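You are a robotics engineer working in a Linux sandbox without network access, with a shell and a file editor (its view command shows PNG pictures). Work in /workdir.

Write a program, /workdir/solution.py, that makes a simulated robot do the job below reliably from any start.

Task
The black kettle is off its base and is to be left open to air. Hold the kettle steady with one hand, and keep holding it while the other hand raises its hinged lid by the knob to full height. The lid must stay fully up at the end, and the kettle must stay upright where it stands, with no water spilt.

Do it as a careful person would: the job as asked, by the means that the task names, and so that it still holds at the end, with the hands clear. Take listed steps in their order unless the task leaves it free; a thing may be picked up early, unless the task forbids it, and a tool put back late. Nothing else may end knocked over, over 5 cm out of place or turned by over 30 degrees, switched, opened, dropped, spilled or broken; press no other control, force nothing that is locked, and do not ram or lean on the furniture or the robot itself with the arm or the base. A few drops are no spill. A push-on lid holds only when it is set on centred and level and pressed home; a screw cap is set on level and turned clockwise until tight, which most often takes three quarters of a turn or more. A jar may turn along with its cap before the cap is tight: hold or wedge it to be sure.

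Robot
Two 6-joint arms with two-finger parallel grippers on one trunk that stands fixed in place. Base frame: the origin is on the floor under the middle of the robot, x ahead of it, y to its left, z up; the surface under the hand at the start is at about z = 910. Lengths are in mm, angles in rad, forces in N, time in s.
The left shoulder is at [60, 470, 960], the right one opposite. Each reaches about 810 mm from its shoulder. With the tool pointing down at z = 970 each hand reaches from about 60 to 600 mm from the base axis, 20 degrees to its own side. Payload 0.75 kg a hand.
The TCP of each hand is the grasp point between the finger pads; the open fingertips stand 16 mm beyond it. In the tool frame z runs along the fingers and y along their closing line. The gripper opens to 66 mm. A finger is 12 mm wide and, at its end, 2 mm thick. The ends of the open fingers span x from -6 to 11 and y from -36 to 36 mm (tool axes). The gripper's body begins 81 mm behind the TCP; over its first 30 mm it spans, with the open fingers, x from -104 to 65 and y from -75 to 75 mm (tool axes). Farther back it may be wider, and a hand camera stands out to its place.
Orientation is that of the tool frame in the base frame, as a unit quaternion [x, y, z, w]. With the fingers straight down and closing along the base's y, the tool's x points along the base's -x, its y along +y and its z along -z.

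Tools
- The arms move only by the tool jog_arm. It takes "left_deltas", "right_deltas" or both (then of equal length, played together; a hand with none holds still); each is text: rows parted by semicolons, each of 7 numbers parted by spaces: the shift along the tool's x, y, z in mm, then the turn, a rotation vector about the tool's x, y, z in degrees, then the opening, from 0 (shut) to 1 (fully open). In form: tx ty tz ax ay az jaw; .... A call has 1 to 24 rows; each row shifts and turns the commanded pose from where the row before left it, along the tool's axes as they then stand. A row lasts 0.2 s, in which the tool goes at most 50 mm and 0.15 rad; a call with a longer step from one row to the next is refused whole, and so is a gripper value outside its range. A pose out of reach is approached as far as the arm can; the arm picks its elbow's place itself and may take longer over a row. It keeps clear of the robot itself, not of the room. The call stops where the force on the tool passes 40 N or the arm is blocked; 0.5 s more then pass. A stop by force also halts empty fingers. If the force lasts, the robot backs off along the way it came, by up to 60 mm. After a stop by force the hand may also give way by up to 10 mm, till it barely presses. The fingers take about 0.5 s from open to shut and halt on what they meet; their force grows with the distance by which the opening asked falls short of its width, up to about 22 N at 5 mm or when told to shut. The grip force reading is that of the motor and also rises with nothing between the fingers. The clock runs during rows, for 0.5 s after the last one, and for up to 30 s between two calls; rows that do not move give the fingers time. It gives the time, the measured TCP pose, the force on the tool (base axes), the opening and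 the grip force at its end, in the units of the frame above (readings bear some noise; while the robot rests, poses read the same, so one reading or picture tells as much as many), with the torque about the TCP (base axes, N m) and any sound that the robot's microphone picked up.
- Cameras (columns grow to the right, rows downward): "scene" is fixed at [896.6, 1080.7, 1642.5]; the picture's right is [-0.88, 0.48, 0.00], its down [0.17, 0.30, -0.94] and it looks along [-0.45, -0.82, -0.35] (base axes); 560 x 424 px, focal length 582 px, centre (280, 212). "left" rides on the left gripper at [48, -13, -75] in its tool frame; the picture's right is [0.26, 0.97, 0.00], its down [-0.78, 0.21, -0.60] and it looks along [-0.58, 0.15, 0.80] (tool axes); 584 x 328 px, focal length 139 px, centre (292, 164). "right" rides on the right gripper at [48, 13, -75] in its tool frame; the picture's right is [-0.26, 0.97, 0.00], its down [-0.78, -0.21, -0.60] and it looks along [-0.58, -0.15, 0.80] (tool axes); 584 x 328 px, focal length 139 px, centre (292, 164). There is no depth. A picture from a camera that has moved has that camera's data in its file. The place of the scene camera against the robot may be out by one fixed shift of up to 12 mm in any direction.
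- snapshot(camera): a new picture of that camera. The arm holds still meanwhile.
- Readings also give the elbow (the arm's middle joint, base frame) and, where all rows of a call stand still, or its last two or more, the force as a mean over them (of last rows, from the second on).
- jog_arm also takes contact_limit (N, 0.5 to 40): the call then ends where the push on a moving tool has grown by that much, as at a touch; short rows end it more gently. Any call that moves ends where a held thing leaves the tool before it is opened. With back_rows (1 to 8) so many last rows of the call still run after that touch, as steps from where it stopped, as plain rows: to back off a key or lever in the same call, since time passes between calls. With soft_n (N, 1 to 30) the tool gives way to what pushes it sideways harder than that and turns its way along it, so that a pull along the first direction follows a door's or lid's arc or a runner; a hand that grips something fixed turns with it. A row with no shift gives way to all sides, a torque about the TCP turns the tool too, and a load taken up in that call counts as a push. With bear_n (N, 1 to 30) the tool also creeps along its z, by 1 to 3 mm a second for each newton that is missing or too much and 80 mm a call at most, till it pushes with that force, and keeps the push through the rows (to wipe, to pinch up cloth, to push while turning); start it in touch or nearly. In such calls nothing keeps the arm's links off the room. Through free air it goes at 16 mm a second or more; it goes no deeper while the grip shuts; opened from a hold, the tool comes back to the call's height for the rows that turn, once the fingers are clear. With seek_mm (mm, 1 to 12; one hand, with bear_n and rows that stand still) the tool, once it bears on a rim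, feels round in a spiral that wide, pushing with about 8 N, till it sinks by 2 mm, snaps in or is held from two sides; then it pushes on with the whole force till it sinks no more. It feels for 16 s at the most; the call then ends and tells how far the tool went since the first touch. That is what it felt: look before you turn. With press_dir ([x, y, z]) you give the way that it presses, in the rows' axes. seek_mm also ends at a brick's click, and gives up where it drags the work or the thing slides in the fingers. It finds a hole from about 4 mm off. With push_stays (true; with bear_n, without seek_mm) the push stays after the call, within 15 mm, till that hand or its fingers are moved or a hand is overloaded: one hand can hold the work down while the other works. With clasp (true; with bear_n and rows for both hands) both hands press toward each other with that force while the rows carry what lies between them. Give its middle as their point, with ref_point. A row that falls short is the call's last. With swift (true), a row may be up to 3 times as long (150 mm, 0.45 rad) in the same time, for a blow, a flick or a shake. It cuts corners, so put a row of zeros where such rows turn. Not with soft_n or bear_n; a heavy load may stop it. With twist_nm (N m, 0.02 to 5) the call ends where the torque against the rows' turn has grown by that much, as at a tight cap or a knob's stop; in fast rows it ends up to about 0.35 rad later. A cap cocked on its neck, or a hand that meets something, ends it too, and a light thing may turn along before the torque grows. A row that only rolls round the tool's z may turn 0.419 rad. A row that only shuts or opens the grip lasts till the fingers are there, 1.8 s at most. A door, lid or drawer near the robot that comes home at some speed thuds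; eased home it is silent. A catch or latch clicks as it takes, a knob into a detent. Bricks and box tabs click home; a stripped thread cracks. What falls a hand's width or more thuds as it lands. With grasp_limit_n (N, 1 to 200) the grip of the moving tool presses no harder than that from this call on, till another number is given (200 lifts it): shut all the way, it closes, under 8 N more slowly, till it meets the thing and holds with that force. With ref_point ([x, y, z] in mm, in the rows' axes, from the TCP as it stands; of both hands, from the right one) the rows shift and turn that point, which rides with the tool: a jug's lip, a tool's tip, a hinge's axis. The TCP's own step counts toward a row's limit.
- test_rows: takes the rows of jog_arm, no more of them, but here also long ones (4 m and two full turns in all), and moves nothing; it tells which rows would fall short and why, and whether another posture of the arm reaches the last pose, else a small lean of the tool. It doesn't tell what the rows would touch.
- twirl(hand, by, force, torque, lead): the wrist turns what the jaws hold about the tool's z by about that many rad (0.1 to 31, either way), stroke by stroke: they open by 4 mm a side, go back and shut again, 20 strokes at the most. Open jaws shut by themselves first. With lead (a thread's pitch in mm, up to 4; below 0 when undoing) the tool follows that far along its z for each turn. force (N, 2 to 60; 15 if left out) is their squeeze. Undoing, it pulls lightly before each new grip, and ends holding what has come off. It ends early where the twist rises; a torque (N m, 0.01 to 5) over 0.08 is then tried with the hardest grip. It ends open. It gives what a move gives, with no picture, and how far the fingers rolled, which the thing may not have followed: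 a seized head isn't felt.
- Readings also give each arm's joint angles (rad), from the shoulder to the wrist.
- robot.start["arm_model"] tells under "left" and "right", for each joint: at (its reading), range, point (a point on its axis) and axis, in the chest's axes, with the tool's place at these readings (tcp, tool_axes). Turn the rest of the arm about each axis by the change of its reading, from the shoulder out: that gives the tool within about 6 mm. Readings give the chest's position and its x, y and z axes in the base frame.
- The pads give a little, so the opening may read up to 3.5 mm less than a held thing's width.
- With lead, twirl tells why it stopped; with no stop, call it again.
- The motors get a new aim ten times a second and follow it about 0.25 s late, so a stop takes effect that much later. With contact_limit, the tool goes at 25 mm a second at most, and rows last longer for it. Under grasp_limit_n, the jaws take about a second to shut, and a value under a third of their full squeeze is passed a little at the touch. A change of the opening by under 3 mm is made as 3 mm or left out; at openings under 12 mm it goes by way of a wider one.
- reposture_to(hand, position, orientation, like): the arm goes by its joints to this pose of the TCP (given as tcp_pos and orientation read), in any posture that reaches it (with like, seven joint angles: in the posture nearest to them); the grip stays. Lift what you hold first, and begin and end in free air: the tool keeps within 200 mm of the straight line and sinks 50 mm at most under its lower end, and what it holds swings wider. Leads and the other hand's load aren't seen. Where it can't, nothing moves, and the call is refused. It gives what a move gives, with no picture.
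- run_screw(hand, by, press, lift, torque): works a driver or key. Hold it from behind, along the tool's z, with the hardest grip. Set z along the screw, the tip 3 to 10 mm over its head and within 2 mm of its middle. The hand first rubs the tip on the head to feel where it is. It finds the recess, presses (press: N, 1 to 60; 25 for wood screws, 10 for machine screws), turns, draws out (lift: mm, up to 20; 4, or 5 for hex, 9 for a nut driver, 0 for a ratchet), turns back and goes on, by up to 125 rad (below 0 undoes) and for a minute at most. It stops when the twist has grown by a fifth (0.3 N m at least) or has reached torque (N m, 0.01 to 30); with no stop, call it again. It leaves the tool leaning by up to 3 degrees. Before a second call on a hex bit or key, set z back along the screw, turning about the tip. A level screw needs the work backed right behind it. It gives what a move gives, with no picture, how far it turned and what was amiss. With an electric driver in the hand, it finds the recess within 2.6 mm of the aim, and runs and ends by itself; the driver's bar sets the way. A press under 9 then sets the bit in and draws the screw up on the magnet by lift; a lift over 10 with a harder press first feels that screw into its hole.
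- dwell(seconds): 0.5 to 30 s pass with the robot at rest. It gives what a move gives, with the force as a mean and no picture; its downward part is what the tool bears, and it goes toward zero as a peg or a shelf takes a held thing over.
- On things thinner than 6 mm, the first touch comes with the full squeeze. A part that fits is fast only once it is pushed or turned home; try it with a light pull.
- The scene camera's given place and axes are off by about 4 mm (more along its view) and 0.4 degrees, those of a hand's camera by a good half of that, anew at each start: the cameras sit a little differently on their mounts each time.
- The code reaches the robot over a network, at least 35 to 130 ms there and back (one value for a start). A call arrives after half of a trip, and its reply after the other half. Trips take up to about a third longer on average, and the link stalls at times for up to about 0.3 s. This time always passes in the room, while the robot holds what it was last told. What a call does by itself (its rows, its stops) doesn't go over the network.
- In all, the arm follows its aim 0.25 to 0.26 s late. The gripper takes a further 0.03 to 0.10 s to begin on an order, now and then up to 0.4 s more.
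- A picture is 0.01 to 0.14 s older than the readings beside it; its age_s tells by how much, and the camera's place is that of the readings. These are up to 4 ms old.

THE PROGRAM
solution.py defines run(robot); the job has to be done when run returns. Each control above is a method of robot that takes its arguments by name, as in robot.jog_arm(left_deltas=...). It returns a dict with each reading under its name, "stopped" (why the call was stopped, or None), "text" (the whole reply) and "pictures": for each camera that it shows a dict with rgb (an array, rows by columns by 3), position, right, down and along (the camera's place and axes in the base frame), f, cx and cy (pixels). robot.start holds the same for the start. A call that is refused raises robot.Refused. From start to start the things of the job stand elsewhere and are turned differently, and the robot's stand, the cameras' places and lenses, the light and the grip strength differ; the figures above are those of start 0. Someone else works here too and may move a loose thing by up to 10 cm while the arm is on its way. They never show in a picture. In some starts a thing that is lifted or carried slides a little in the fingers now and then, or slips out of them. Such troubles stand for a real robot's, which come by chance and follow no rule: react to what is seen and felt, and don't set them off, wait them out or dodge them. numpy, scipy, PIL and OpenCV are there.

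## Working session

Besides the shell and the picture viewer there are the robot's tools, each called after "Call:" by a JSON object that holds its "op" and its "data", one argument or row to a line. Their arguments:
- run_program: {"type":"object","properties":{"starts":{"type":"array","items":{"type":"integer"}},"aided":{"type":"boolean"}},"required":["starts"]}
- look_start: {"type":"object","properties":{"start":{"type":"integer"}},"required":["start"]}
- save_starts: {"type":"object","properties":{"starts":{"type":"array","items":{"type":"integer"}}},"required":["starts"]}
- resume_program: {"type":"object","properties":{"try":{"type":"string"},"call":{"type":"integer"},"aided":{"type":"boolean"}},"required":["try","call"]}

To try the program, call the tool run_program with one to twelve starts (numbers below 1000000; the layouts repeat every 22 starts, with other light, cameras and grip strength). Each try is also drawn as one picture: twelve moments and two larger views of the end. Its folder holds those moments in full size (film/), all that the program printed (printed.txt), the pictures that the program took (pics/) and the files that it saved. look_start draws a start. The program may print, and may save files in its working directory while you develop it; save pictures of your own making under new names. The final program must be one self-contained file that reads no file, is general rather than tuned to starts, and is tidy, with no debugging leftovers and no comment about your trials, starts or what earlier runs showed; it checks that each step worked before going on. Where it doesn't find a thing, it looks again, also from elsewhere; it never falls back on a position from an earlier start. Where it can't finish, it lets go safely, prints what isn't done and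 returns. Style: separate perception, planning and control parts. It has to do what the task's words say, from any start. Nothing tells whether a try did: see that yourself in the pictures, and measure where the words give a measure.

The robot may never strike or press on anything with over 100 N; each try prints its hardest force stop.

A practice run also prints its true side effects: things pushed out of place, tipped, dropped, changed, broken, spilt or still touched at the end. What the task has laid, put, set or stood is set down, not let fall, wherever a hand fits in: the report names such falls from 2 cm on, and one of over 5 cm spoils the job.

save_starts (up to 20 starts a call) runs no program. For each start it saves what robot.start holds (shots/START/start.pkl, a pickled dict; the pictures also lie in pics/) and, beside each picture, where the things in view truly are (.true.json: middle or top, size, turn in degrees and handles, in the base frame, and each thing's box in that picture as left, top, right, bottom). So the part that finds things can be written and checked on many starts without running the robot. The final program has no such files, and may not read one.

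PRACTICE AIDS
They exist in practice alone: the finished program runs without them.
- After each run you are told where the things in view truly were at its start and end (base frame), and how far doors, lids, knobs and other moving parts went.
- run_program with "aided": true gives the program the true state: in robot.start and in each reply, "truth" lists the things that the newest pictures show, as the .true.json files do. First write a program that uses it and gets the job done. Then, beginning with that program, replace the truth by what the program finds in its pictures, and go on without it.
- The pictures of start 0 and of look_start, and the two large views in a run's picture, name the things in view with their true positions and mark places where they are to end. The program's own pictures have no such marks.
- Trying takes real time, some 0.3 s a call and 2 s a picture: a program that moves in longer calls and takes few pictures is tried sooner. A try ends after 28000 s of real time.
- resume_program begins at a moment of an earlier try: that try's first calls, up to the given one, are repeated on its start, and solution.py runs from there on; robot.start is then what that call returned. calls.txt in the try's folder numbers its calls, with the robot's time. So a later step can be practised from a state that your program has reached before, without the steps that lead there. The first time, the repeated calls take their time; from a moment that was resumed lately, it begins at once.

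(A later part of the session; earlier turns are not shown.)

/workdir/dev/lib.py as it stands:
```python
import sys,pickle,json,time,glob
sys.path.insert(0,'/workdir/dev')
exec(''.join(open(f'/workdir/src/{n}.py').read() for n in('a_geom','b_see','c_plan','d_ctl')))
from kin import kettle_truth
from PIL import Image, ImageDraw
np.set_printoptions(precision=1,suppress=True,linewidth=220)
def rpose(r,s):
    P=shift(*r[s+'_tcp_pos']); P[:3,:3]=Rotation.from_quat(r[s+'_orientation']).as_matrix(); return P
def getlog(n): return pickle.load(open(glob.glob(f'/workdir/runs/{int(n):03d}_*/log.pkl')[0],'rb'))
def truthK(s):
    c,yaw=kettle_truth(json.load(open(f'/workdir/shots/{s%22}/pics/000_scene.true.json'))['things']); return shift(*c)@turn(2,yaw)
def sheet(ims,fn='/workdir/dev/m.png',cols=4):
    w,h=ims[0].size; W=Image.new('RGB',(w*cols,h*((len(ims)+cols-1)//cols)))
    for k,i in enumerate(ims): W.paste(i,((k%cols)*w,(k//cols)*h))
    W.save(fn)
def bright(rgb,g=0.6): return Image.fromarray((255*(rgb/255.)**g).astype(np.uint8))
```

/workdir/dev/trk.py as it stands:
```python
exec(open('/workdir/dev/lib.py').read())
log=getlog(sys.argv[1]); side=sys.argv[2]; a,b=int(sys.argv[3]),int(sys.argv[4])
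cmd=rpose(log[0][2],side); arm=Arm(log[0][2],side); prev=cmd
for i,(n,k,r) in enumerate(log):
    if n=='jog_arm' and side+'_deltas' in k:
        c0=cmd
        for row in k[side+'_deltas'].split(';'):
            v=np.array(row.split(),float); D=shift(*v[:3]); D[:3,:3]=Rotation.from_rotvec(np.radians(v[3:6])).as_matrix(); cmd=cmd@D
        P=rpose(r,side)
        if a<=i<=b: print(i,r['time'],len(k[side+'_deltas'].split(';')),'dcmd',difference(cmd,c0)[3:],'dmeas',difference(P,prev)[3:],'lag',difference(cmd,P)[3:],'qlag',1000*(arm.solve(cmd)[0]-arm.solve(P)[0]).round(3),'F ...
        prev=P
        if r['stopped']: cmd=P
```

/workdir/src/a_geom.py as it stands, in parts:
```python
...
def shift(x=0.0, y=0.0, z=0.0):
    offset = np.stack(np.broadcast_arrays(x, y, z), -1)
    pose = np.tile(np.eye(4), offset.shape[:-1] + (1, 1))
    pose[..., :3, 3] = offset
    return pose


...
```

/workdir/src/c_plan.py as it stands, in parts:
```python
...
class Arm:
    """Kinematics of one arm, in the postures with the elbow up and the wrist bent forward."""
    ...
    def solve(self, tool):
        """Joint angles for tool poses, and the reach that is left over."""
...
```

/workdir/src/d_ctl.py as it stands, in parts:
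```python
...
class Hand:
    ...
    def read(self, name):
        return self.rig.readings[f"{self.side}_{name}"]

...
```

```bash
cd /workdir; python dev/trk.py 8 left 0 80 | cut -c1-220; echo; python dev/trk.py 8 right 0 80 | cut -c1-220
```

```text
32 35.6 24 dcmd [ 108.3 -336.3   69.7] dmeas [ 107.4 -334.1   65.6] lag [ 0.9 -2.2  4.1] qlag [  2.   4.  -9. -17.  -6.  -0.] F [-10.4, 8.4, -8.3]
33 38.2 10 dcmd [  -3.6 -100.4  -63.2] dmeas [  -3.1 -100.9  -59.2] lag [ 0.4 -1.7  0. ] qlag [-2.  4. -4. -5. -3. -9.] F [2.1, -0.1, 5.8]
34 39.2 1 dcmd [0. 0. 0.] dmeas [-0.4 -0.3 -2.4] lag [ 0.8 -1.4  2.4] qlag [  1.   4.  -5. -16.  -2.   7.] F [-1.6, 2.7, 2.6]
35 40.0 1 dcmd [ 0.8 -1.4  2.4] dmeas [-0.1 -1.1  0.2] lag [ 1.7 -1.8  4.7] qlag [  2.   4.  -9. -22.  -4.  10.] F [-9.6, 8.0, -3.7]
36 40.8 1 dcmd [ 0.9 -0.3  2.2] dmeas [ 0.9 -1.1  2.5] lag [ 1.7 -1.   4.4] qlag [  3.   2.  -5. -23.  -7.   8.] F [-11.4, 8.9, -5.9]
38 42.7 5 dcmd [  6.9 -39.1 -22.6] dmeas [  7.3 -38.3 -23.2] lag [ 1.2 -1.8  5. ] qlag [  1.   4. -14. -14.   0.   8.] F [-10.3, 12.9, -3.7]
40 44.0 3 dcmd [  3.7 -23.3  -9.2] dmeas [  5.3 -23.1 -10.4] lag [-0.4 -2.   6.2] qlag [ -1.   0.  -9. -21.  -3.   7.] F [-11.0, 13.9, -3.7]
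41 44.8 1 dcmd [-1.6 -0.2  1.2] dmeas [-0.5 -1.   1.7] lag [-1.6 -1.3  5.8] qlag [ -2.  -5.   1. -24.  -8.  11.] F [-3.8, 6.5, 0.6]
42 45.8 1 dcmd [-1.1  0.8 -0.5] dmeas [-0.3 -0.7  0.2] lag [-2.4  0.2  5.1] qlag [ -2. -11.  10. -18.  -9.   9.] F [5.1, -3.3, 5.6]
43 46.6 1 dcmd [-0.8  1.5 -0.7] dmeas [-0.9 -0.1 -4.9] lag [-2.3  1.8  9.3] qlag [ -1. -18.   8. -11.  -7.   3.] F [7.9, -4.8, 5.7]
44 47.4 1 dcmd [0.1 1.6 4.2] dmeas [ 0.1  0.2 -0.4] lag [-2.4  3.2 13.9] qlag [  0. -25.   6.  -7.  -7.   0.] F [1.9, -2.8, -2.1]
45 48.3 1 dcmd [-0.   1.4  4.6] dmeas [ 0.5  0.6 -1.2] lag [-2.9  3.9 19.7] qlag [  2. -31.   2. -14.  -5.   6.] F [3.9, -2.4, -1.3]
47 49.2 1 dcmd [-0.5  0.8  6.9] dmeas [0.4 0.  1.6] lag [-3.9  4.7 25. ] qlag [  4. -36.  -4. -19.   3.  10.] F [-1.7, -1.1, -6.5]
48 50.1 1 dcmd [-0.9  0.8  5.3] dmeas [-1.6 -0.6  4.4] lag [-3.2  6.1 25.9] qlag [  7. -38.  -1. -25.   2.  16.] F [1.0, -3.5, -4.9]
49 51.0 1 dcmd [0.7 1.4 0.9] dmeas [1.  0.9 0.8] lag [-3.5  6.6 26. ] qlag [  6. -42.   5. -23.  -4.  11.] F [1.9, -3.3, -5.7]
50 52.0 1 dcmd [0. 0. 0.] dmeas [1.1 0.9 0.3] lag [-4.6  5.7 25.7] qlag [  4. -42.   6. -27.  -4.  15.] F [1.9, -4.5, -1.5]
51 53.0 2 dcmd [0. 0. 0.] dmeas [-0.1  0.   0. ] lag [-4.5  5.7 25.7] qlag [  4. -42.   6. -27.  -4.  15.] F [2.3, -5.0, -1.0]
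54 54.2 2 dcmd [1.5 0.8 5. ] dmeas [0.4 2.2 7.3] lag [-3.5  4.3 23.4] qlag [  4. -32.  -4. -23.   0.  12.] F [-3.9, 1.1, -8.9]
56 55.4 2 dcmd [1.8 1.  4.9] dmeas [ 2.9  3.6 11. ] lag [-4.6  1.7 17.2] qlag [  1. -20.  -7. -22.   8.   6.] F [-7.3, 5.1, -8.9]
58 56.6 2 dcmd [2.1 1.1 4.7] dmeas [2.9 3.5 6.7] lag [-5.4 -0.6 15.2] qlag [ -0. -12.  -9. -36.  10.  14.] F [-12.8, 11.7, -10.2]
60 58.0 3 dcmd [5.  2.7 8.9] dmeas [6.7 4.1 8.5] lag [-7.1 -2.  15.6] qlag [ -5. -12. -11. -30.   8.   2.] F [-13.8, 11.6, -11.7]
62 59.3 3 dcmd [7.7 4.1 9.8] dmeas [9.1 3.9 7.2] lag [-8.5 -1.8 18.2] qlag [ -7. -17.  -5. -42.   4.   7.] F [-15.5, 11.7, -11.8]
64 60.6 3 dcmd [9.1 4.8 8.1] dmeas [9.7 5.  5.4] lag [-9.  -1.9 20.9] qlag [ -8. -18.  -8. -45.   4.   1.] F [-16.1, 13.0, -12.4]
68 62.3 3 dcmd [10.3  5.4  6.2] dmeas [9.  3.9 3.2] lag [-7.7 -0.5 23.9] qlag [ -5. -15. -19. -43.  10.  -2.] F [-18.6, 13.3, -14.5]
70 64.1 3 dcmd [11.1  5.8  4.1] dmeas [ 2.9  2.  21. ] lag [0.5 3.3 7.1] qlag [  6.  -4.  -3. -22.   9.  -1.] F [-1.6, 1.5, -1.3]
72 65.2 1 dcmd [0. 0. 0.] dmeas [0. 0. 0.] lag [0. 0. 0.] qlag [0. 0. 0. 0. 0. 0.] F [3.4, -2.0, 1.8]
75 67.5 7 dcmd [ 4.  69.8 -2.4] dmeas [  9.2  66.6 -13.4] lag [-5.2  3.2 11. ] qlag [  2. -25.   6.   1.   2.   2.] F [17.9, -10.2, 2.3]

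1 5.9 24 dcmd [ 18.4 378.7  13.5] dmeas [ 14.4 380.2  14.5] lag [ 4.  -1.5 -1. ] qlag [-15.  -3.   8.  12. -18.  -5.] F [0.5, 4.0, 6.5]
2 6.8 1 dcmd [  3.3   0.7 -20.6] dmeas [  4.5   1.  -22.2] lag [ 2.9 -1.8  0.6] qlag [-16.  -7.   5.  21. -16. -12.] F [0.8, 5.3, 6.7]
3 7.8 1 dcmd [0. 0. 0.] dmeas [ 1.1 -0.3 -1.9] lag [ 1.8 -1.5  2.5] qlag [-13.  -7.  -1.  21.  -9. -13.] F [0.5, 4.4, 5.8]
4 8.6 1 dcmd [ 1.8 -1.5  2.5] dmeas [ 1.  -1.5 -2.2] lag [ 2.5 -1.5  7.1] qlag [-14. -12.  -4.  18. -16. -15.] F [-4.2, -6.0, -6.1]
5 9.4 1 dcmd [ 0.8 -0.   4.7] dmeas [1.5 1.4 1.2] lag [ 1.8 -2.9 10.6] qlag [-10. -17.  -6.   8.  -9.  -8.] F [-0.4, 1.6, -1.3]
6 10.2 1 dcmd [-0.7 -1.4  3.5] dmeas [ 1.2 -0.5  0.9] lag [-0.2 -3.8 13.2] qlag [ -6. -22.  -9.   9.  -2.  -5.] F [1.4, 0.8, -5.0]
7 11.0 1 dcmd [-1.9 -0.9  2.6] dmeas [-0.1  0.   0.4] lag [-2.  -4.8 15.4] qlag [ -2. -27. -10.   8.   5.  -0.] F [4.9, 8.6, 1.3]
8 11.8 1 dcmd [-1.8 -0.9  2.2] dmeas [-2.  -0.9 -0.2] lag [-1.9 -4.8 17.7] qlag [ -4. -30. -13.  12.   2.  -7.] F [3.5, 2.9, -5.8]
9 12.7 1 dcmd [ 0.2 -0.   2.4] dmeas [-0.7 -1.   2.5] lag [-1.  -3.8 17.6] qlag [ -6. -27. -15.  14.  -3. -13.] F [2.2, 7.1, -0.7]
11 14.6 6 dcmd [ 33.   11.2 -37.2] dmeas [ 28.    6.2 -23.4] lag [4.  1.2 3.8] qlag [-11.   5. -17.  13.  -5.  -6.] F [-6.3, -11.3, -5.1]
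12 15.7 2 dcmd [  5.    5.  -13.8] dmeas [  6.2   4.8 -12.1] lag [2.8 1.4 2.1] qlag [ -7.   5. -13.   9.  -3.  -2.] F [-8.0, -13.4, -6.1]
13 16.6 1 dcmd [-1.2  0.2 -1.7] dmeas [ 0.7  0.4 -1.6] lag [0.9 1.2 2.1] qlag [-4.  1. -7.  9. -4. -3.] F [-5.1, -14.3, -6.2]
15 17.9 3 dcmd [ 13.7   7.  -16.1] dmeas [ 12.6   8.8 -10.8] lag [ 2.  -0.6 -3.2] qlag [-8.  3.  5.  9. -8. -6.] F [-0.7, 1.7, 6.7]
16 18.9 1 dcmd [ 1.1 -1.8 -5.3] dmeas [ 2.5 -1.  -2.5] lag [ 0.6 -1.4 -5.9] qlag [ -9.   4.   5.  22.   0. -12.] F [-0.6, 1.5, 7.0]
17 19.7 1 dcmd [-1.4 -0.8 -2.8] dmeas [-0.1 -0.2 -0.3] lag [-0.7 -2.1 -8.4] qlag [-8.  6.  5. 29.  9. -9.] F [-1.4, -0.2, 6.6]
18 20.5 1 dcmd [-1.3 -0.6 -2.5] dmeas [-0.6 -0.5  0.1] lag [ -1.3  -2.2 -10.9] qlag [-6.  9.  9. 26. 11. -5.] F [-1.0, -3.0, 4.6]
19 21.3 1 dcmd [-0.7 -0.1 -2.6] dmeas [-0.1 -0.3  0.1] lag [ -1.9  -2.  -13.6] qlag [-3. 11. 14. 19. 10.  0.] F [-0.2, -1.1, 8.1]
20 22.1 1 dcmd [-0.6  0.2 -2.7] dmeas [ 0.  -0.1 -0.1] lag [ -2.5  -1.7 -16.1] qlag [-2. 13. 17. 21.  9. -7.] F [6.5, 9.5, 17.4]
22 23.1 1 dcmd [-0.5  0.7 -1.9] dmeas [0.  0.  0.1] lag [ -3.   -1.1 -18.1] qlag [ -2.  16.  19.  26.   7. -11.] F [5.4, 6.0, 16.2]
23 23.9 1 dcmd [-0.5  0.7 -2. ] dmeas [ 0.  -0.1 -0.2] lag [ -3.6  -0.3 -19.8] qlag [ -3.  17.  20.  34.   4. -12.] F [2.0, 4.4, 16.7]
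24 24.7 1 dcmd [-0.5  0.8 -1.8] dmeas [-0.1  0.  -0.1] lag [ -4.    0.5 -21.5] qlag [ -5.  19.  21.  43.   1. -13.] F [1.8, 0.8, 15.0]
25 26.0 1 dcmd [-0.4  0.8 -1.7] dmeas [-0.2  0.  -0.1] lag [ -4.3   1.3 -23. ] qlag [ -2.  23.  21.  39.   0. -13.] F [2.2, 2.4, 18.6]
26 26.8 1 dcmd [-0.2  0.8 -1.6] dmeas [0.2 0.4 0. ] lag [ -4.7   1.7 -24.6] qlag [  0.  26.  21.  34.   3. -13.] F [5.0, 6.8, 22.3]
27 27.7 1 dcmd [-0.4  0.4 -1.6] dmeas [0.1 0.  0. ] lag [ -5.2   2.  -26.2] qlag [  4.  29.  22.  28.   7. -10.] F [4.2, 3.3, 19.9]
28 28.9 1 dcmd [0. 0. 0.] dmeas [ 2.1 -2.   1.9] lag [ -7.3   4.  -28.1] qlag [  8.  32.  22.  32.   7. -18.] F [1.7, -3.3, 16.4]
29 29.9 2 dcmd [0. 0. 0.] dmeas [-0.1  0.1  0. ] lag [ -7.2   3.9 -28.1] qlag [  7.  33.  20.  36.   9. -22.] F [2.3, -5.2, 17.3]
```

```bash
cd /workdir; cat runs/008_start19/printed.txt | cut -c1-260; ls runs/008_start19 runs/008_start19/*/ | head -60; cat shots/19/pics/000_scene.true.json | head -c 2500
```

```text
right spout b=180 p=44 cam=dn c=2.7 | left knob b=72 p=25 cam=up c=0.2
spout arrive [-2.9  1.8 -0.6] [ 0.  0. -0. -0.  0.  0.]
70.0 left 1.3 update [-1.1  2.6 -6. ] [ 4.1 -7.8 -6.7] lag [-1.  -3.8 17.6] [2.2, 7.1, -0.7]
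25 left 1.9 update [ 0.6 -0.2  0.1] [-0.   0.2  2.3] lag [0.9 1.2 2.1] [-5.1, -14.3, -6.2]
0 left 2.6 update [ 0.2 -0.   0.1] [0.1 0.4 0.7] lag [ -2.5  -1.7 -16.1] [6.5, 9.5, 17.4]
closed 7.6 21.8 [ 2.  -1.9  1.9] [2.3, -5.2, 17.3] (-0.0, ([458.0, -13.0, 1008.0], 30.0, 0))
knob arrive [-0.4  1.7 -0. ] [ 0. -0.  0.  0.  0.  0.]
70.0 left 0.8 update [ 1.1 -3.  -2.2] [-1.7  0.1 -3.5] lag [ 1.7 -1.   4.4] [-11.4, 8.9, -5.9]
25 left 1.1 update [-0.3 -0.5 -0.2] [-0.2 -0.4  0.9] lag [ 1.2 -1.8  5. ] [-10.3, 12.9, -3.7]
0 left 5.9 update [ 0.   0.  -0.2] [0.  0.  1.1] lag [-2.9  3.9 19.7] [3.9, -2.4, -1.3]
closed 22.8 22.3 [1.  0.9 0.3] [2.3, -5.0, -1.0] (0.1, ([458.0, -13.0, 1008.0], 30.0, 0))
4 ang 5.6 r 78.7 v 1.6 w 22.1 F [-2.8  2.9 -8.9] hold [-0.5 -3.5 18. ] 7.4 (4.6, ([457.0, -12.0, 1009.0], 30.0, 1))
8 ang 14.3 r 79.6 v 3.3 w 21.4 F [-3.8  8.  -8.9] hold [-1.3 -2.3 18.7] 7.4 (12.7, ([457.0, -11.0, 1009.0], 31.0, 1))
12 ang 20.0 r 79.7 v 5.0 w 21.4 F [ -5.3  16.5 -10.2] hold [-0.9 -2.1 18.9] 7.1 (18.5, ([456.0, -10.0, 1010.0], 31.0, 1))
20 ang 28.5 r 79.3 v 5.4 w 21.4 F [ -6.2  16.9 -11.7] hold [-1.9 -2.4 19.2] 7.1 (26.6, ([456.0, -10.0, 1010.0], 31.0, 1))
30 ang 37.5 r 78.5 v 4.7 w 21.2 F [ -7.7  17.8 -11.8] hold [-1.5 -2.  18.9] 7.1 (35.3, ([457.0, -10.0, 1010.0], 31.0, 1))
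40 ang 46.6 r 77.6 v 4.6 w 20.7 F [ -7.5  19.3 -12.4] hold [-1.3 -3.4 19. ] 7.1 (43.9, ([457.0, -10.0, 1010.0], 31.0, 1))
50 ang 54.4 r 76.9 v 3.9 w 20.2 F [ -9.6  20.8 -14.5] hold [-1.9 -4.2 18.2] 7.4 (50.9, ([457.0, -11.0, 1009.0], 31.0, 1))
   STOPPED jog_arm stopped in row 3 (left hand): the held thing left the tool; the commanded pose is now the measured one
60 ang 61.2 r 96.7 v 4.2 w 0.0 F [-0.6  2.1 -1.3] hold [6.2 3.4 3.4] 6.9 (2.8, ([458.0, -12.0, 1008.0], 31.0, 0))
open (2.8, ([458.0, -12.0, 1008.0], 31.0, 0))
back (2.8, ([458.0, -12.0, 1008.0], 31.0, 0))
dwell (2.8, ([458.0, -12.0, 1008.0], 31.0, 0))
end (2.8, ([458.0, -12.0, 1008.0], 31.0, 0))
runs/008_start19:
calls.txt
film
film.png
log.pkl
pics
printed.txt
solution.py

runs/008_start19/film/:
00_0s.png
01_11s.png
02_28s.png
03_36s.png
04_47s.png
05_53s.png
06_57s.png
07_59s.png
08_62s.png
09_65s.png
10_74s.png
11_77s.png

runs/008_start19/pics/:
000_left.json
000_left.png
000_right.json
000_right.png
000_scene.json
000_scene.png
012_right.json
012_right.png
017_right.json
017_right.png
025_right.json
025_right.png
035_scene.json
035_scene.png
036_right.json
036_right.png
044_left.json
044_left.png
046_left.json
046_left.png
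054_left.json
054_left.png
061_scene.json
061_scene.png
062_left.json
062_left.png
064_scene.json
064_scene.png
066_scene.json
066_scene.png
068_scene.json
068_scene.png
070_scene.json
070_scene.png
072_scene.json
072_scene.png
{"time_s": 0.0, "things": [{"name": "kettle", "centre": [458.0, -13.0, 1008.0], "size": [219.0, 156.0, 196.0], "yaw": 30.0, "tilt": 0, "foot_top_z": [910.0, 1106.0], "handles": [[539.0, 33.0, 1023.0]], "box": [129, 237, 238, 385]}, {"name": "kettle lid", "centre": [434.0, -27.0, 1109.0], "handles": [[420.0, -35.0, 1132.0]], "moves": "turns", "axis": [-0.5, 0.87, 0.0], "pivot": [484.0, 2.0, 1109.0], "now": -0.0, "shut_open": [0.0, 82.0], "box": [149, 234, 223, 275]}, {"name": "sugar canister lid", "centre": [550.0, -510.0, 1065.0], "size": [90.0, 88.0, 16.0], "yaw": -90.0, "tilt": 0, "foot_top_z": [1057.0, 1073.0], "box": [30, 188, 74, 210]}, {"name": "sugar canister", "centre": [550.0, -510.0, 990.0], "size": [84.0, 84.0, 160.0], "yaw": -90.0, "tilt": 0, "foot_top_z": [910.0, 1070.0], "box": [33, 202, 81, 270]}, {"name": "green dish", "centre": [450.0, -294.0, 933.0], "size": [124.0, 118.0, 47.0], "yaw": -90.0, "tilt": 0, "foot_top_z": [910.0, 957.0], "box": [101, 258, 149, 302]}, {"name": "plastic packer", "centre": [610.0, -650.0, 912.0], "size": [100.0, 28.0, 5.0], "yaw": -80.0, "tilt": 0, "foot_top_z": [910.0, 915.0], "box": [11, 234, 37, 252]}]}
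```

```bash
cd /workdir; cat > dev/trj.py <<'EOF'
exec(open('/workdir/dev/lib.py').read())
np.set_printoptions(precision=0,suppress=True,linewidth=220,formatter={'float':lambda x:f'{x:5.0f}'})
log=getlog(sys.argv[1]); side=sys.argv[2]; a,b=int(sys.argv[3]),int(sys.argv[4])
cmd=rpose(log[0][2],side); arm=Arm(log[0][2],side); prev=cmd
for i,(n,k,r) in enumerate(log):
    if n=='jog_arm' and side+'_deltas' in k:
        c0=cmd
        for row in k[side+'_deltas'].split(';'):
            v=np.array(row.split(),float); D=shift(*v[:3]); D[:3,:3]=Rotation.from_rotvec(np.radians(v[3:6])).as_matrix(); cmd=cmd@D
        P=rpose(r,side); Q=lambda p:1000*arm.solve(p)[0]
        if a<=i<=b: print(f"{i:3d} {len(k[side+'_deltas'].split(';')):2d}",'dc',Q(cmd)-Q(c0),'dm',Q(P)-Q(prev),'lag',Q(cmd)-Q(P),'F',np.array(r[side+'_wrist_force']))
        prev=P
        if r['stopped']: cmd=P
EOF
python dev/trj.py 8 left 0 80; echo; python dev/trj.py 8 right 0 20; echo; python dev/trj.py 7 left 0 80; echo; python dev/trj.py 7 right 0 80
```

```text
 32 24 dc [ -534   357  -321  -662  -741 -1907] dm [ -535   352  -313  -644  -735 -1907] lag [    2     4    -9   -17    -6    -0] F [  -10     8    -8]
 33 10 dc [ -166   127   157  -261  -377  -163] dm [ -163   126   152  -272  -380  -155] lag [   -2     4    -4    -5    -3    -9] F [    2    -0     6]
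 34  1 dc [    0     0     0     0     0     0] dm [   -3     1     2    11    -1   -16] lag [    1     4    -5   -16    -2     7] F [   -2     3     3]
 35  1 dc [    1     4    -5   -16    -2     7] dm [    0     3    -2   -10     1     3] lag [    2     4    -9   -22    -4    10] F [  -10     8    -4]
 36  1 dc [    1     1    -4    -6    -3     3] dm [    0     3    -8    -6    -0     6] lag [    3     2    -5   -23    -7     8] F [  -11     9    -6]
 38  5 dc [  -56   117   -93    18   -47    39] dm [  -55   114   -84     9   -54    39] lag [    1     4   -14   -14     0     8] F [  -10    13    -4]
 40  3 dc [  -31    71   -74    19   -20   -12] dm [  -29    75   -80    26   -17   -12] lag [   -1     0    -9   -21    -3     7] F [  -11    14    -4]
 41  1 dc [   -2    -4     6    -7    -3    -0] dm [   -1     1    -5    -4     1    -4] lag [   -2    -5     1   -24    -8    11] F [   -4     6     1]
 42  1 dc [   -1    -6    10    -3    -5     4] dm [   -0     0     2    -9    -3     7] lag [   -2   -11    10   -18    -9     9] F [    5    -3     6]
 43  1 dc [   -0    -6     9     6    -2    -3] dm [   -2     1    11    -0    -4     3] lag [   -1   -18     8   -11    -7     3] F [    8    -5     6]
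 44  1 dc [    1    -6    -3     7     2    -6] dm [    0     0    -1     3     2    -4] lag [    0   -25     6    -7    -7     0] F [    2    -3    -2]
 45  1 dc [    1    -7    -2     4     1    -3] dm [   -1    -0     1    11    -2    -9] lag [    2   -31     2   -14    -5     6] F [    4    -2    -1]
 47  1 dc [    3    -4   -10    -5     9     3] dm [    1     0    -4     1     2    -1] lag [    4   -36    -4   -19     3    10] F [   -2    -1    -6]
 48  1 dc [    2    -5    -6    -5     8     4] dm [   -1    -2    -9     1     9    -2] lag [    7   -38    -1   -25     2    16] F [    1    -4    -5]
 49  1 dc [    3    -3     4    -7    -1     6] dm [    4     0    -1    -8     4    11] lag [    6   -42     5   -23    -4    11] F [    2    -3    -6]
 50  1 dc [    0     0     0     0     0     0] dm [    2    -0    -1     4     1    -4] lag [    4   -42     6   -27    -4    15] F [    2    -4    -2]
 51  2 dc [    0     0     0     0     0     0] dm [   -0    -0     0    -0    -0     0] lag [    4   -42     6   -27    -4    15] F [    2    -5    -1]
 54  2 dc [   16    10   -19   -51    34   -21] dm [   16     1   -10   -54    29   -18] lag [    4   -32    -4   -23     0    12] F [   -4     1    -9]
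 56  2 dc [   16    11   -19   -50    32   -23] dm [   19    -1   -15   -51    25   -17] lag [    1   -20    -7   -22     8     6] F [   -7     5    -9]
 58  2 dc [   16    11   -18   -49    31   -25] dm [   18     4   -16   -35    28   -33] lag [   -0   -12    -9   -36    10    14] F [  -13    12   -10]
 60  3 dc [   31    25   -33   -96    57   -53] dm [   36    24   -31  -102    59   -41] lag [   -5   -12   -11   -30     8     2] F [  -14    12   -12]
 62  3 dc [   36    33   -35  -118    61   -70] dm [   38    38   -42  -106    65   -75] lag [   -7   -17    -5   -42     4     7] F [  -16    12   -12]
 64  3 dc [   33    34   -27  -117    51   -72] dm [   35    34   -24  -114    51   -67] lag [   -8   -18    -8   -45     4     1] F [  -16    13   -12]
 68  3 dc [   29    33   -17  -117    41   -72] dm [   26    31    -6  -120    35   -69] lag [   -5   -15   -19   -43    10    -2] F [  -19    13   -14]
 70  3 dc [   24    32    -7  -117    32   -70] dm [   12    20   -24  -139    33   -70] lag [    6    -4    -3   -22     9    -1] F [   -2     2    -1]
 72  1 dc [    0     0     0     0     0     0] dm [    0     0     0     0     0     0] lag [    0     0     0     0     0     0] F [    3    -2     2]
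 75  7 dc [  131  -121   202   -31   136    81] dm [  130   -97   196   -32   133    79] lag [    2   -25     6     1     2     2] F [   18   -10     2]

  1 24 dc [ 1161   269  -103  -512  -807  2298] dm [ 1177   273  -111  -524  -790  2302] lag [  -15    -3     8    12   -18    -5] F [    0     4     6]
  2  1 dc [  -11    -2    70    -7   -65    25] dm [  -10     1    73   -16   -67    33] lag [  -16    -7     5    21   -16   -12] F [    1     5     7]
  3  1 dc [    0     0     0     0     0     0] dm [   -3    -0     6     0    -7     0] lag [  -13    -7    -1    21    -9   -13] F [    0     4     6]
  4  1 dc [  -13    -6    -1    22    -8   -13] dm [  -12    -1     1    25    -1   -11] lag [  -14   -12    -4    18   -16   -15] F [   -4    -6    -6]
  5  1 dc [   -1    -5    -3    -4    -7    -2] dm [   -5    -0    -0     6   -14    -8] lag [  -10   -17    -6     8    -9    -8] F [   -0     2    -1]
  6  1 dc [    4    -5    -3   -10     7     7] dm [    0     0    -0   -10    -0     4] lag [   -6   -22    -9     9    -2    -5] F [    1     1    -5]
  7  1 dc [    4    -5    -2     0     7     3] dm [    0    -0    -1     1     0    -2] lag [   -2   -27   -10     8     5    -0] F [    5     9     1]
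  8  1 dc [    4    -5    -2    -0     7     5] dm [    6    -2     1    -4    10    12] lag [   -4   -30   -13    12     2    -7] F [    4     3    -6]
  9  1 dc [   -2    -3    -2     4    -3    -7] dm [   -0    -6    -1     2     1    -1] lag [   -6   -27   -15    14    -3   -13] F [    2     7    -1]
 11  6 dc [  -52   118   -36   -10   -15    76] dm [  -48    85   -34    -9   -13    69] lag [  -11     5   -17    13    -5    -6] F [   -6   -11    -5]
 12  2 dc [   -4    37    -9    -2     1     6] dm [   -8    36   -13     2    -0     2] lag [   -7     5   -13     9    -3    -2] F [   -8   -13    -6]
 13  1 dc [    4     1     4    -4     1     4] dm [    0     5    -2    -3     2     4] lag [   -4     1    -7     9    -4    -3] F [   -5   -14    -6]
 15  3 dc [  -25    36    10     0   -65     2] dm [  -21    35    -2     0   -60     5] lag [   -8     3     5     9    -8    -6] F [   -1     2     7]
 16  1 dc [   -4     2    12    -0    -5    -3] dm [   -3     0    11   -14   -13     3] lag [   -9     4     5    22     0   -12] F [   -1     2     7]
 17  1 dc [   -1     2     0    13     8    -6] dm [   -2    -1     0     6    -1   -10] lag [   -8     6     5    29     9    -9] F [   -1    -0     7]
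 18  1 dc [    1     2    -0     7     9     4] dm [   -2     0    -4    11     7    -0] lag [   -6     9     9    26    11    -5] F [   -1    -3     5]
 19  1 dc [    2     2     4    -3     2     4] dm [   -1     0    -2     4     3    -2] lag [   -3    11    14    19    10     0] F [   -0    -1     8]
 20  1 dc [    3     2     5    -7    -1     5] dm [    3    -0     2    -9    -0    12] lag [   -2    13    17    21     9    -7] F [    6    10    17]

  1 24 dc [ -418   248   407 -1479  -798  1780] dm [ -417   241   405 -1462  -801  1775] lag [   -1     7     2   -17     3     4] F [    1     1     6]
  2  6 dc [ -132   206    87  -315  -118   427] dm [ -127   207    76  -307  -115   418] lag [   -6     6    13   -25     1    13] F [    2     0     4]
  3  1 dc [    0     0     0     0     0     0] dm [   -1     3     2    -4    -2     6] lag [   -5     2    10   -21     3     7] F [   -2     1     3]
  4  1 dc [   -6     3    10   -21     3     7] dm [   -4    -0    10   -22     1     6] lag [   -7     5    11   -20     6     8] F [    2    -0     5]
  6  6 dc [ -108   110  -128   -13   -77   -10] dm [ -112   109  -105   -24   -75    -1] lag [   -4     6   -12    -9     4    -1] F [  -10     8     1]
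  7  1 dc [    3     1   -22    12    -3   -10] dm [   -1     3   -25    14    -2   -11] lag [   -0     4    -9   -11     3     0] F [  -10     9     0]
  9  3 dc [  -51    43   -49   -49   -55    16] dm [  -47    43   -46   -43   -51    11] lag [   -3     4   -12   -17    -1     5] F [   -8     9     1]
 10  1 dc [   -3     0    -3    -6    -4     5] dm [   -5     0    -2   -13    -7     6] lag [   -2     4   -13   -10     2     4] F [   -6     8     2]
 12  1 dc [    0     0     0     0     0     0] dm [   -0     1    -2     1    -5     1] lag [   -2     4   -11   -11     7     3] F [   -6     8     1]
 13  2 dc [    0     0     0     0     0     0] dm [   -0     0    -0    -0    -0    -0] lag [   -2     4   -11   -11     7     4] F [   -5     7     1]
 78  1 dc [    0     0     0     0     0     0] dm [    0     6    -8     3     4    -5] lag [   -2    -3    -3   -14     3     9] F [   -2     4     0]
 79  8 dc [  146  -145   159    96   120   -21] dm [  140  -113   147    84   116    -6] lag [    4   -34     9    -3     7    -7] F [   10   -10    -4]

 16 24 dc [ 1092   270  -216  -854  -381 -1545] dm [ 1095   268  -208  -859  -372 -1540] lag [   -3     2    -8     4    -9    -5] F [   -5   -10    -7]
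 17 11 dc [  177    76   228  -259  -315  -165] dm [  186    82   216  -262  -312  -167] lag [  -11    -4     4     7   -11    -3] F [   -1     2     5]
 18  1 dc [    0     0     0     0     0     0] dm [   -2     0     5     0    -4     3] lag [   -9    -4    -1     7    -7    -7] F [   -0     2     5]
 19  1 dc [   -9    -4    -1     7    -7    -7] dm [   -7     0     2    -2    -5    -0] lag [  -11    -8    -4    16   -10   -13] F [   -1     2     4]
 21  5 dc [  -98    74   -18   -36   -83    -4] dm [ -101    65   -14   -19   -82   -13] lag [   -8     1    -8    -1   -11    -4] F [   -7   -12    -4]
 22  1 dc [    3     9    -4   -18    -1    11] dm [   -0     7    -0   -25    -6    14] lag [   -5     3   -12     7    -5    -7] F [   -2    -9    -1]
 24  3 dc [  -48    44   -20    -5   -54     0] dm [  -42    46   -22   -11   -46     4] lag [  -11     1    -9    12   -13   -11] F [   -7   -12    -3]
 25  1 dc [   -6    -2     2     5    -8    -4] dm [  -10     2    -5    16   -10   -19] lag [   -6    -3    -2     1   -11     5] F [   -8   -11    -5]
 26  1 dc [    4    -4     8   -11     2    16] dm [    1    -0     0   -14    -1    17] lag [   -3    -8     5     4    -8     3] F [    0    -2     2]
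 27  1 dc [    3    -4     7     2     3    -1] dm [    3     1     5    -5     3     9] lag [   -3   -13     8    11    -8    -7] F [    2     4     4]
 28  1 dc [    0    -5     2     8     0   -10] dm [   -1    -0     6     4    -2    -8] lag [   -2   -17     4    15    -6    -9] F [    2     7     4]
 29  1 dc [    1    -4    -4     3     2    -2] dm [    2     1     1     2     4    -5] lag [   -2   -22    -1    16    -8    -6] F [    2     3    -1]
 31  1 dc [    4    -9    12   -19   -13    40] dm [    1    -3    13    -8   -17    28] lag [    1   -29    -2     5    -4     6] F [    7    15     3]
 32  1 dc [    3    -6    -2   -11     4    11] dm [    2    -1    -1    -4     3     8] lag [    1   -34    -2    -2    -2     8] F [    6    10    -2]
 33  1 dc [    1    -5    -0    -7     1     3] dm [    2    -5     0    -9    -1     6] lag [    0   -34    -3    -0     0     5] F [    6     8    -3]
 34  1 dc [   -1    -0    -0     2     3    -3] dm [    0     0    -1     1     3    -5] lag [   -1   -34    -2     1    -0     6] F [    2     6    -4]
 35  1 dc [    0     0     0     0     0     0] dm [    1    -2     1     0    -0    -2] lag [   -2   -33    -3     1     0     8] F [    2     1    -2]
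 36  2 dc [    0     0     0     0     0     0] dm [    0     1    -4     4     4    -3] lag [   -2   -34     0    -3    -4    12] F [    3     2    -2]
 39  2 dc [   15    18   -26   -25    42   -49] dm [   14     1    -6    -3    35   -23] lag [   -1   -17   -20   -25     3   -15] F [   -6   -17    -9]
 41  2 dc [   14    19   -25   -27    40   -49] dm [   21    15   -39   -43    41   -70] lag [   -8   -13    -6    -9     2     6] F [   -4   -11    -8]
 43  2 dc [   14    19   -25   -28    38   -49] dm [   16    13   -17   -33    32   -33] lag [  -10    -7   -14    -4     7   -10] F [   -2   -11    -8]
 45  3 dc [   26    40   -46   -59    69   -98] dm [   28    40   -46   -64    70   -99] lag [  -12    -7   -15     0     7    -9] F [   -4   -13    -8]
 47  3 dc [   29    51   -52   -80    73  -122] dm [   28    50   -54   -69    69  -118] lag [  -10    -6   -12   -10    10   -12] F [   -4   -12    -8]
 49  3 dc [   25    51   -43   -84    59  -121] dm [   26    55   -48   -84    64  -117] lag [  -11   -10    -7   -11     6   -16] F [   -3   -13    -8]
 53  3 dc [   21    49   -33   -88    45  -118] dm [   20    49   -32   -86    46  -115] lag [  -10   -10    -9   -12     5   -20] F [   -4   -15    -8]
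 55  3 dc [   16    46   -21   -90    33  -115] dm [   15    46   -19   -92    31  -109] lag [   -9   -10   -11    -9     6   -25] F [   -6   -15    -7]
 57  3 dc [   12    41    -8   -91    22  -110] dm [   13    45   -13   -92    29  -125] lag [  -10   -14    -7    -8    -1   -10] F [   -4   -17    -7]
 59  3 dc [    6    29     3   -73    11   -84] dm [    2    26     1   -67     8   -89] lag [   -6   -11    -5   -14     1    -5] F [   -4   -10    -3]
 61  2 dc [    2    13     5   -36     3   -41] dm [    3    15    -0   -33     4   -41] lag [   -6   -13    -0   -17     0    -5] F [   -2    -9    -2]
 65  2 dc [    2    12     7   -36     2   -40] dm [    1    13     3   -33     6   -36] lag [   -5   -14     3   -20    -3    -9] F [   -1    -1     0]
 67  2 dc [    1    11     9   -36     1   -39] dm [   -5     6    14   -40     1   -39] lag [    1    -9    -2   -16    -3    -9] F [   -1    -7    -1]
 69  1 dc [    0     0     0     0     0     0] dm [    0    -0     1   -19     1    -9] lag [    1    -9    -3     2    -3    -0] F [   -2   -12     0]
 72  8 dc [  136    -1    84    38   151    32] dm [  137    -0    71    32   152    22] lag [   -1    -9    10     9    -4    10] F [    0     3     4]
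```

```bash
cd /workdir; cut -c1-200 runs/007_start13/printed.txt; cat dev/pics.py; python - <<'EOF'
exec(open('/workdir/dev/lib.py').read())
ims=[]
for run,side in ((7,'right'),(8,'left')):
    log=getlog(run)
    idx=[i for i,(n,k,r) in enumerate(log) if n=='snapshot' and k['camera']==side]
    print(run,idx)
    for i in idx[:6]:
        ims.append(bright(log[i][2]['pictures'][side]['rgb']).crop((146,100,438,328)).resize((584,456),Image.LANCZOS))
sheet(ims,cols=3)
EOF
```

```text
left handle b=-20 p=10 cam=dn c=0.0 | right knob b=72 p=25 cam=up c=0.2
handle arrive [2.  1.2 3.8] [ 0. -0. -0.  0. -0. -0.]
70.0 left 1.7 update [ 1.5 -0.6 -2. ] [-3.  -5.5 -4.6] lag [-3.1 -1.6 -3. ] [2.3, -0.1, 4.6]
25 left 1.9 update [-0.1 -0.1  0.7] [-0.2 -0.1  0.6] lag [ 2.1 -1.6  3.2] [-10.2, 9.1, 0.4]
0 left 0.6 update [ 0.2 -0.   0.2] [0.4 0.1 0.2] lag [ 1.9 -2.8  4.1] [-5.8, 7.6, 1.6]
closed 21.6 24.0 [ 0.9 -0.3 -0.3] [-4.9, 7.4, 1.4] (-0.0, ([399.0, -61.0, 1008.0], 114.0, 0))
knob arrive [-3.1  2.   0.9] [ 0.  0. -0. -0.  0.  0.]
70.0 left 1.3 update [-2.1 -1.6 -1.3] [ 3.7 -3.7  0.1] lag [ 2.2 -2.1  2.3] [-1.3, 2.1, 3.6]
25 left 1.8 update [-0.1 -0.3  0.2] [ 0.6  1.4 -0.6] lag [1.9 1.2 1.9] [-2.5, -9.1, -0.8]
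0 left 4.1 update [ 1.  -0.7  0.2] [-1.3  1.1 -1.1] lag [-2.  -2.5  8.5] [1.7, 3.1, -0.7]
closed 22.8 23.8 [-0.5 -0.2  0.4] [3.1, 2.2, -1.8] (0.0, ([399.0, -62.0, 1008.0], 114.0, 0))
4 ang 1.3 r 78.0 v 4.6 w 22.8 F [-12.9  12.   -8.8] hold [2.3 2.3 0.8] 21.3 (0.9, ([396.0, -63.0, 1008.0], 113.0, 0))
8 ang 12.5 r 80.0 v 4.0 w 23.1 F [-8.7  8.5 -8.5] hold [1.6 2.2 0.2] 21.3 (11.8, ([396.0, -63.0, 1008.0], 113.0, 0))
12 ang 17.3 r 80.5 v 4.9 w 22.8 F [-9.5  6.6 -8. ] hold [2.2 2.6 1. ] 21.3 (16.2, ([396.0, -64.0, 1008.0], 112.0, 0))
20 ang 25.6 r 81.2 v 5.1 w 22.8 F [-10.2   8.6  -8.1] hold [1.  2.4 1.2] 21.3 (24.6, ([396.0, -64.0, 1008.0], 112.0, 0))
30 ang 34.9 r 82.0 v 4.8 w 22.8 F [-9.9  8.  -7.7] hold [-0.9  2.   0.8] 21.3 (34.1, ([396.0, -64.0, 1008.0], 112.0, 0))
40 ang 44.3 r 82.7 v 4.5 w 22.8 F [-10.9   7.8  -7.6] hold [-0.   1.7  0.6] 21.3 (43.5, ([397.0, -64.0, 1008.0], 112.0, 0))
50 ang 53.1 r 83.2 v 4.4 w 22.8 F [-12.    9.4  -8.3] hold [0.4 1.6 0.7] 21.3 (52.7, ([397.0, -64.0, 1008.0], 112.0, 0))
60 ang 62.1 r 83.4 v 4.0 w 22.8 F [-11.7  11.2  -6.9] hold [0.7 1.2 0.6] 21.3 (61.7, ([397.0, -64.0, 1008.0], 112.0, 0))
70 ang 71.3 r 83.8 v 4.4 w 22.8 F [-14.2  10.6  -7.2] hold [0.8 0.9 1.2] 21.3 (70.1, ([397.0, -63.0, 1008.0], 112.0, 0))
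78 ang 77.0 r 84.1 v 3.2 w 22.5 F [-8.1  7.5 -3.1] hold [0.7 0.4 1.8] 21.0 (75.9, ([397.0, -63.0, 1008.0], 112.0, 0))
82 ang 80.6 r 84.3 v 3.0 w 22.5 F [-7.1  5.5 -1.7] hold [ 0.7 -0.4  1.3] 21.0 (79.5, ([397.0, -63.0, 1008.0], 112.0, 0))
86 ang 83.4 r 84.3 v 2.9 w 22.2 F [-0.   1.5  0.2] hold [2.4 1.3 1.8] 21.0 (82.0, ([397.0, -63.0, 1008.0], 112.0, 0))
90 ang 84.6 r 84.4 v 1.8 w 21.9 F [-6.   3.8 -1. ] hold [ 2.2 -0.   0.8] 21.0 (82.0, ([398.0, -62.0, 1008.0], 112.0, 0))
open (81.7, ([397.0, -62.0, 1008.0], 112.0, 0))
back (81.7, ([397.0, -62.0, 1008.0], 112.0, 0))
dwell (81.7, ([397.0, -62.0, 1008.0], 112.0, 0))
end (81.7, ([397.0, -62.0, 1008.0], 112.0, 0))
exec(open('/workdir/dev/lib.py').read())
log=getlog(sys.argv[1]); cams=sys.argv[2].split(','); sel=eval(sys.argv[3]); ims=[]
for i,(n,k,r) in enumerate(log):
    if n=='snapshot' and k['camera'] in cams:
        rgb=r['pictures'][k['camera']]['rgb']; im=bright(rgb)
        im=im.crop((152,30,432,240)).resize((480,360),Image.BICUBIC) if k['camera']!='scene' else im.resize((480,360))
        ImageDraw.Draw(im).text((3,3),f"{len(ims)} #{i} {k['camera']}",fill=(255,0,0)); ims.append(im)
print(len(ims)); sheet([ims[j] for j in sel if j<len(ims)])
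7 [20, 23, 30, 38, 52, 64, 71, 74]
8 [37, 39, 46, 53, 66, 74, 77]
```

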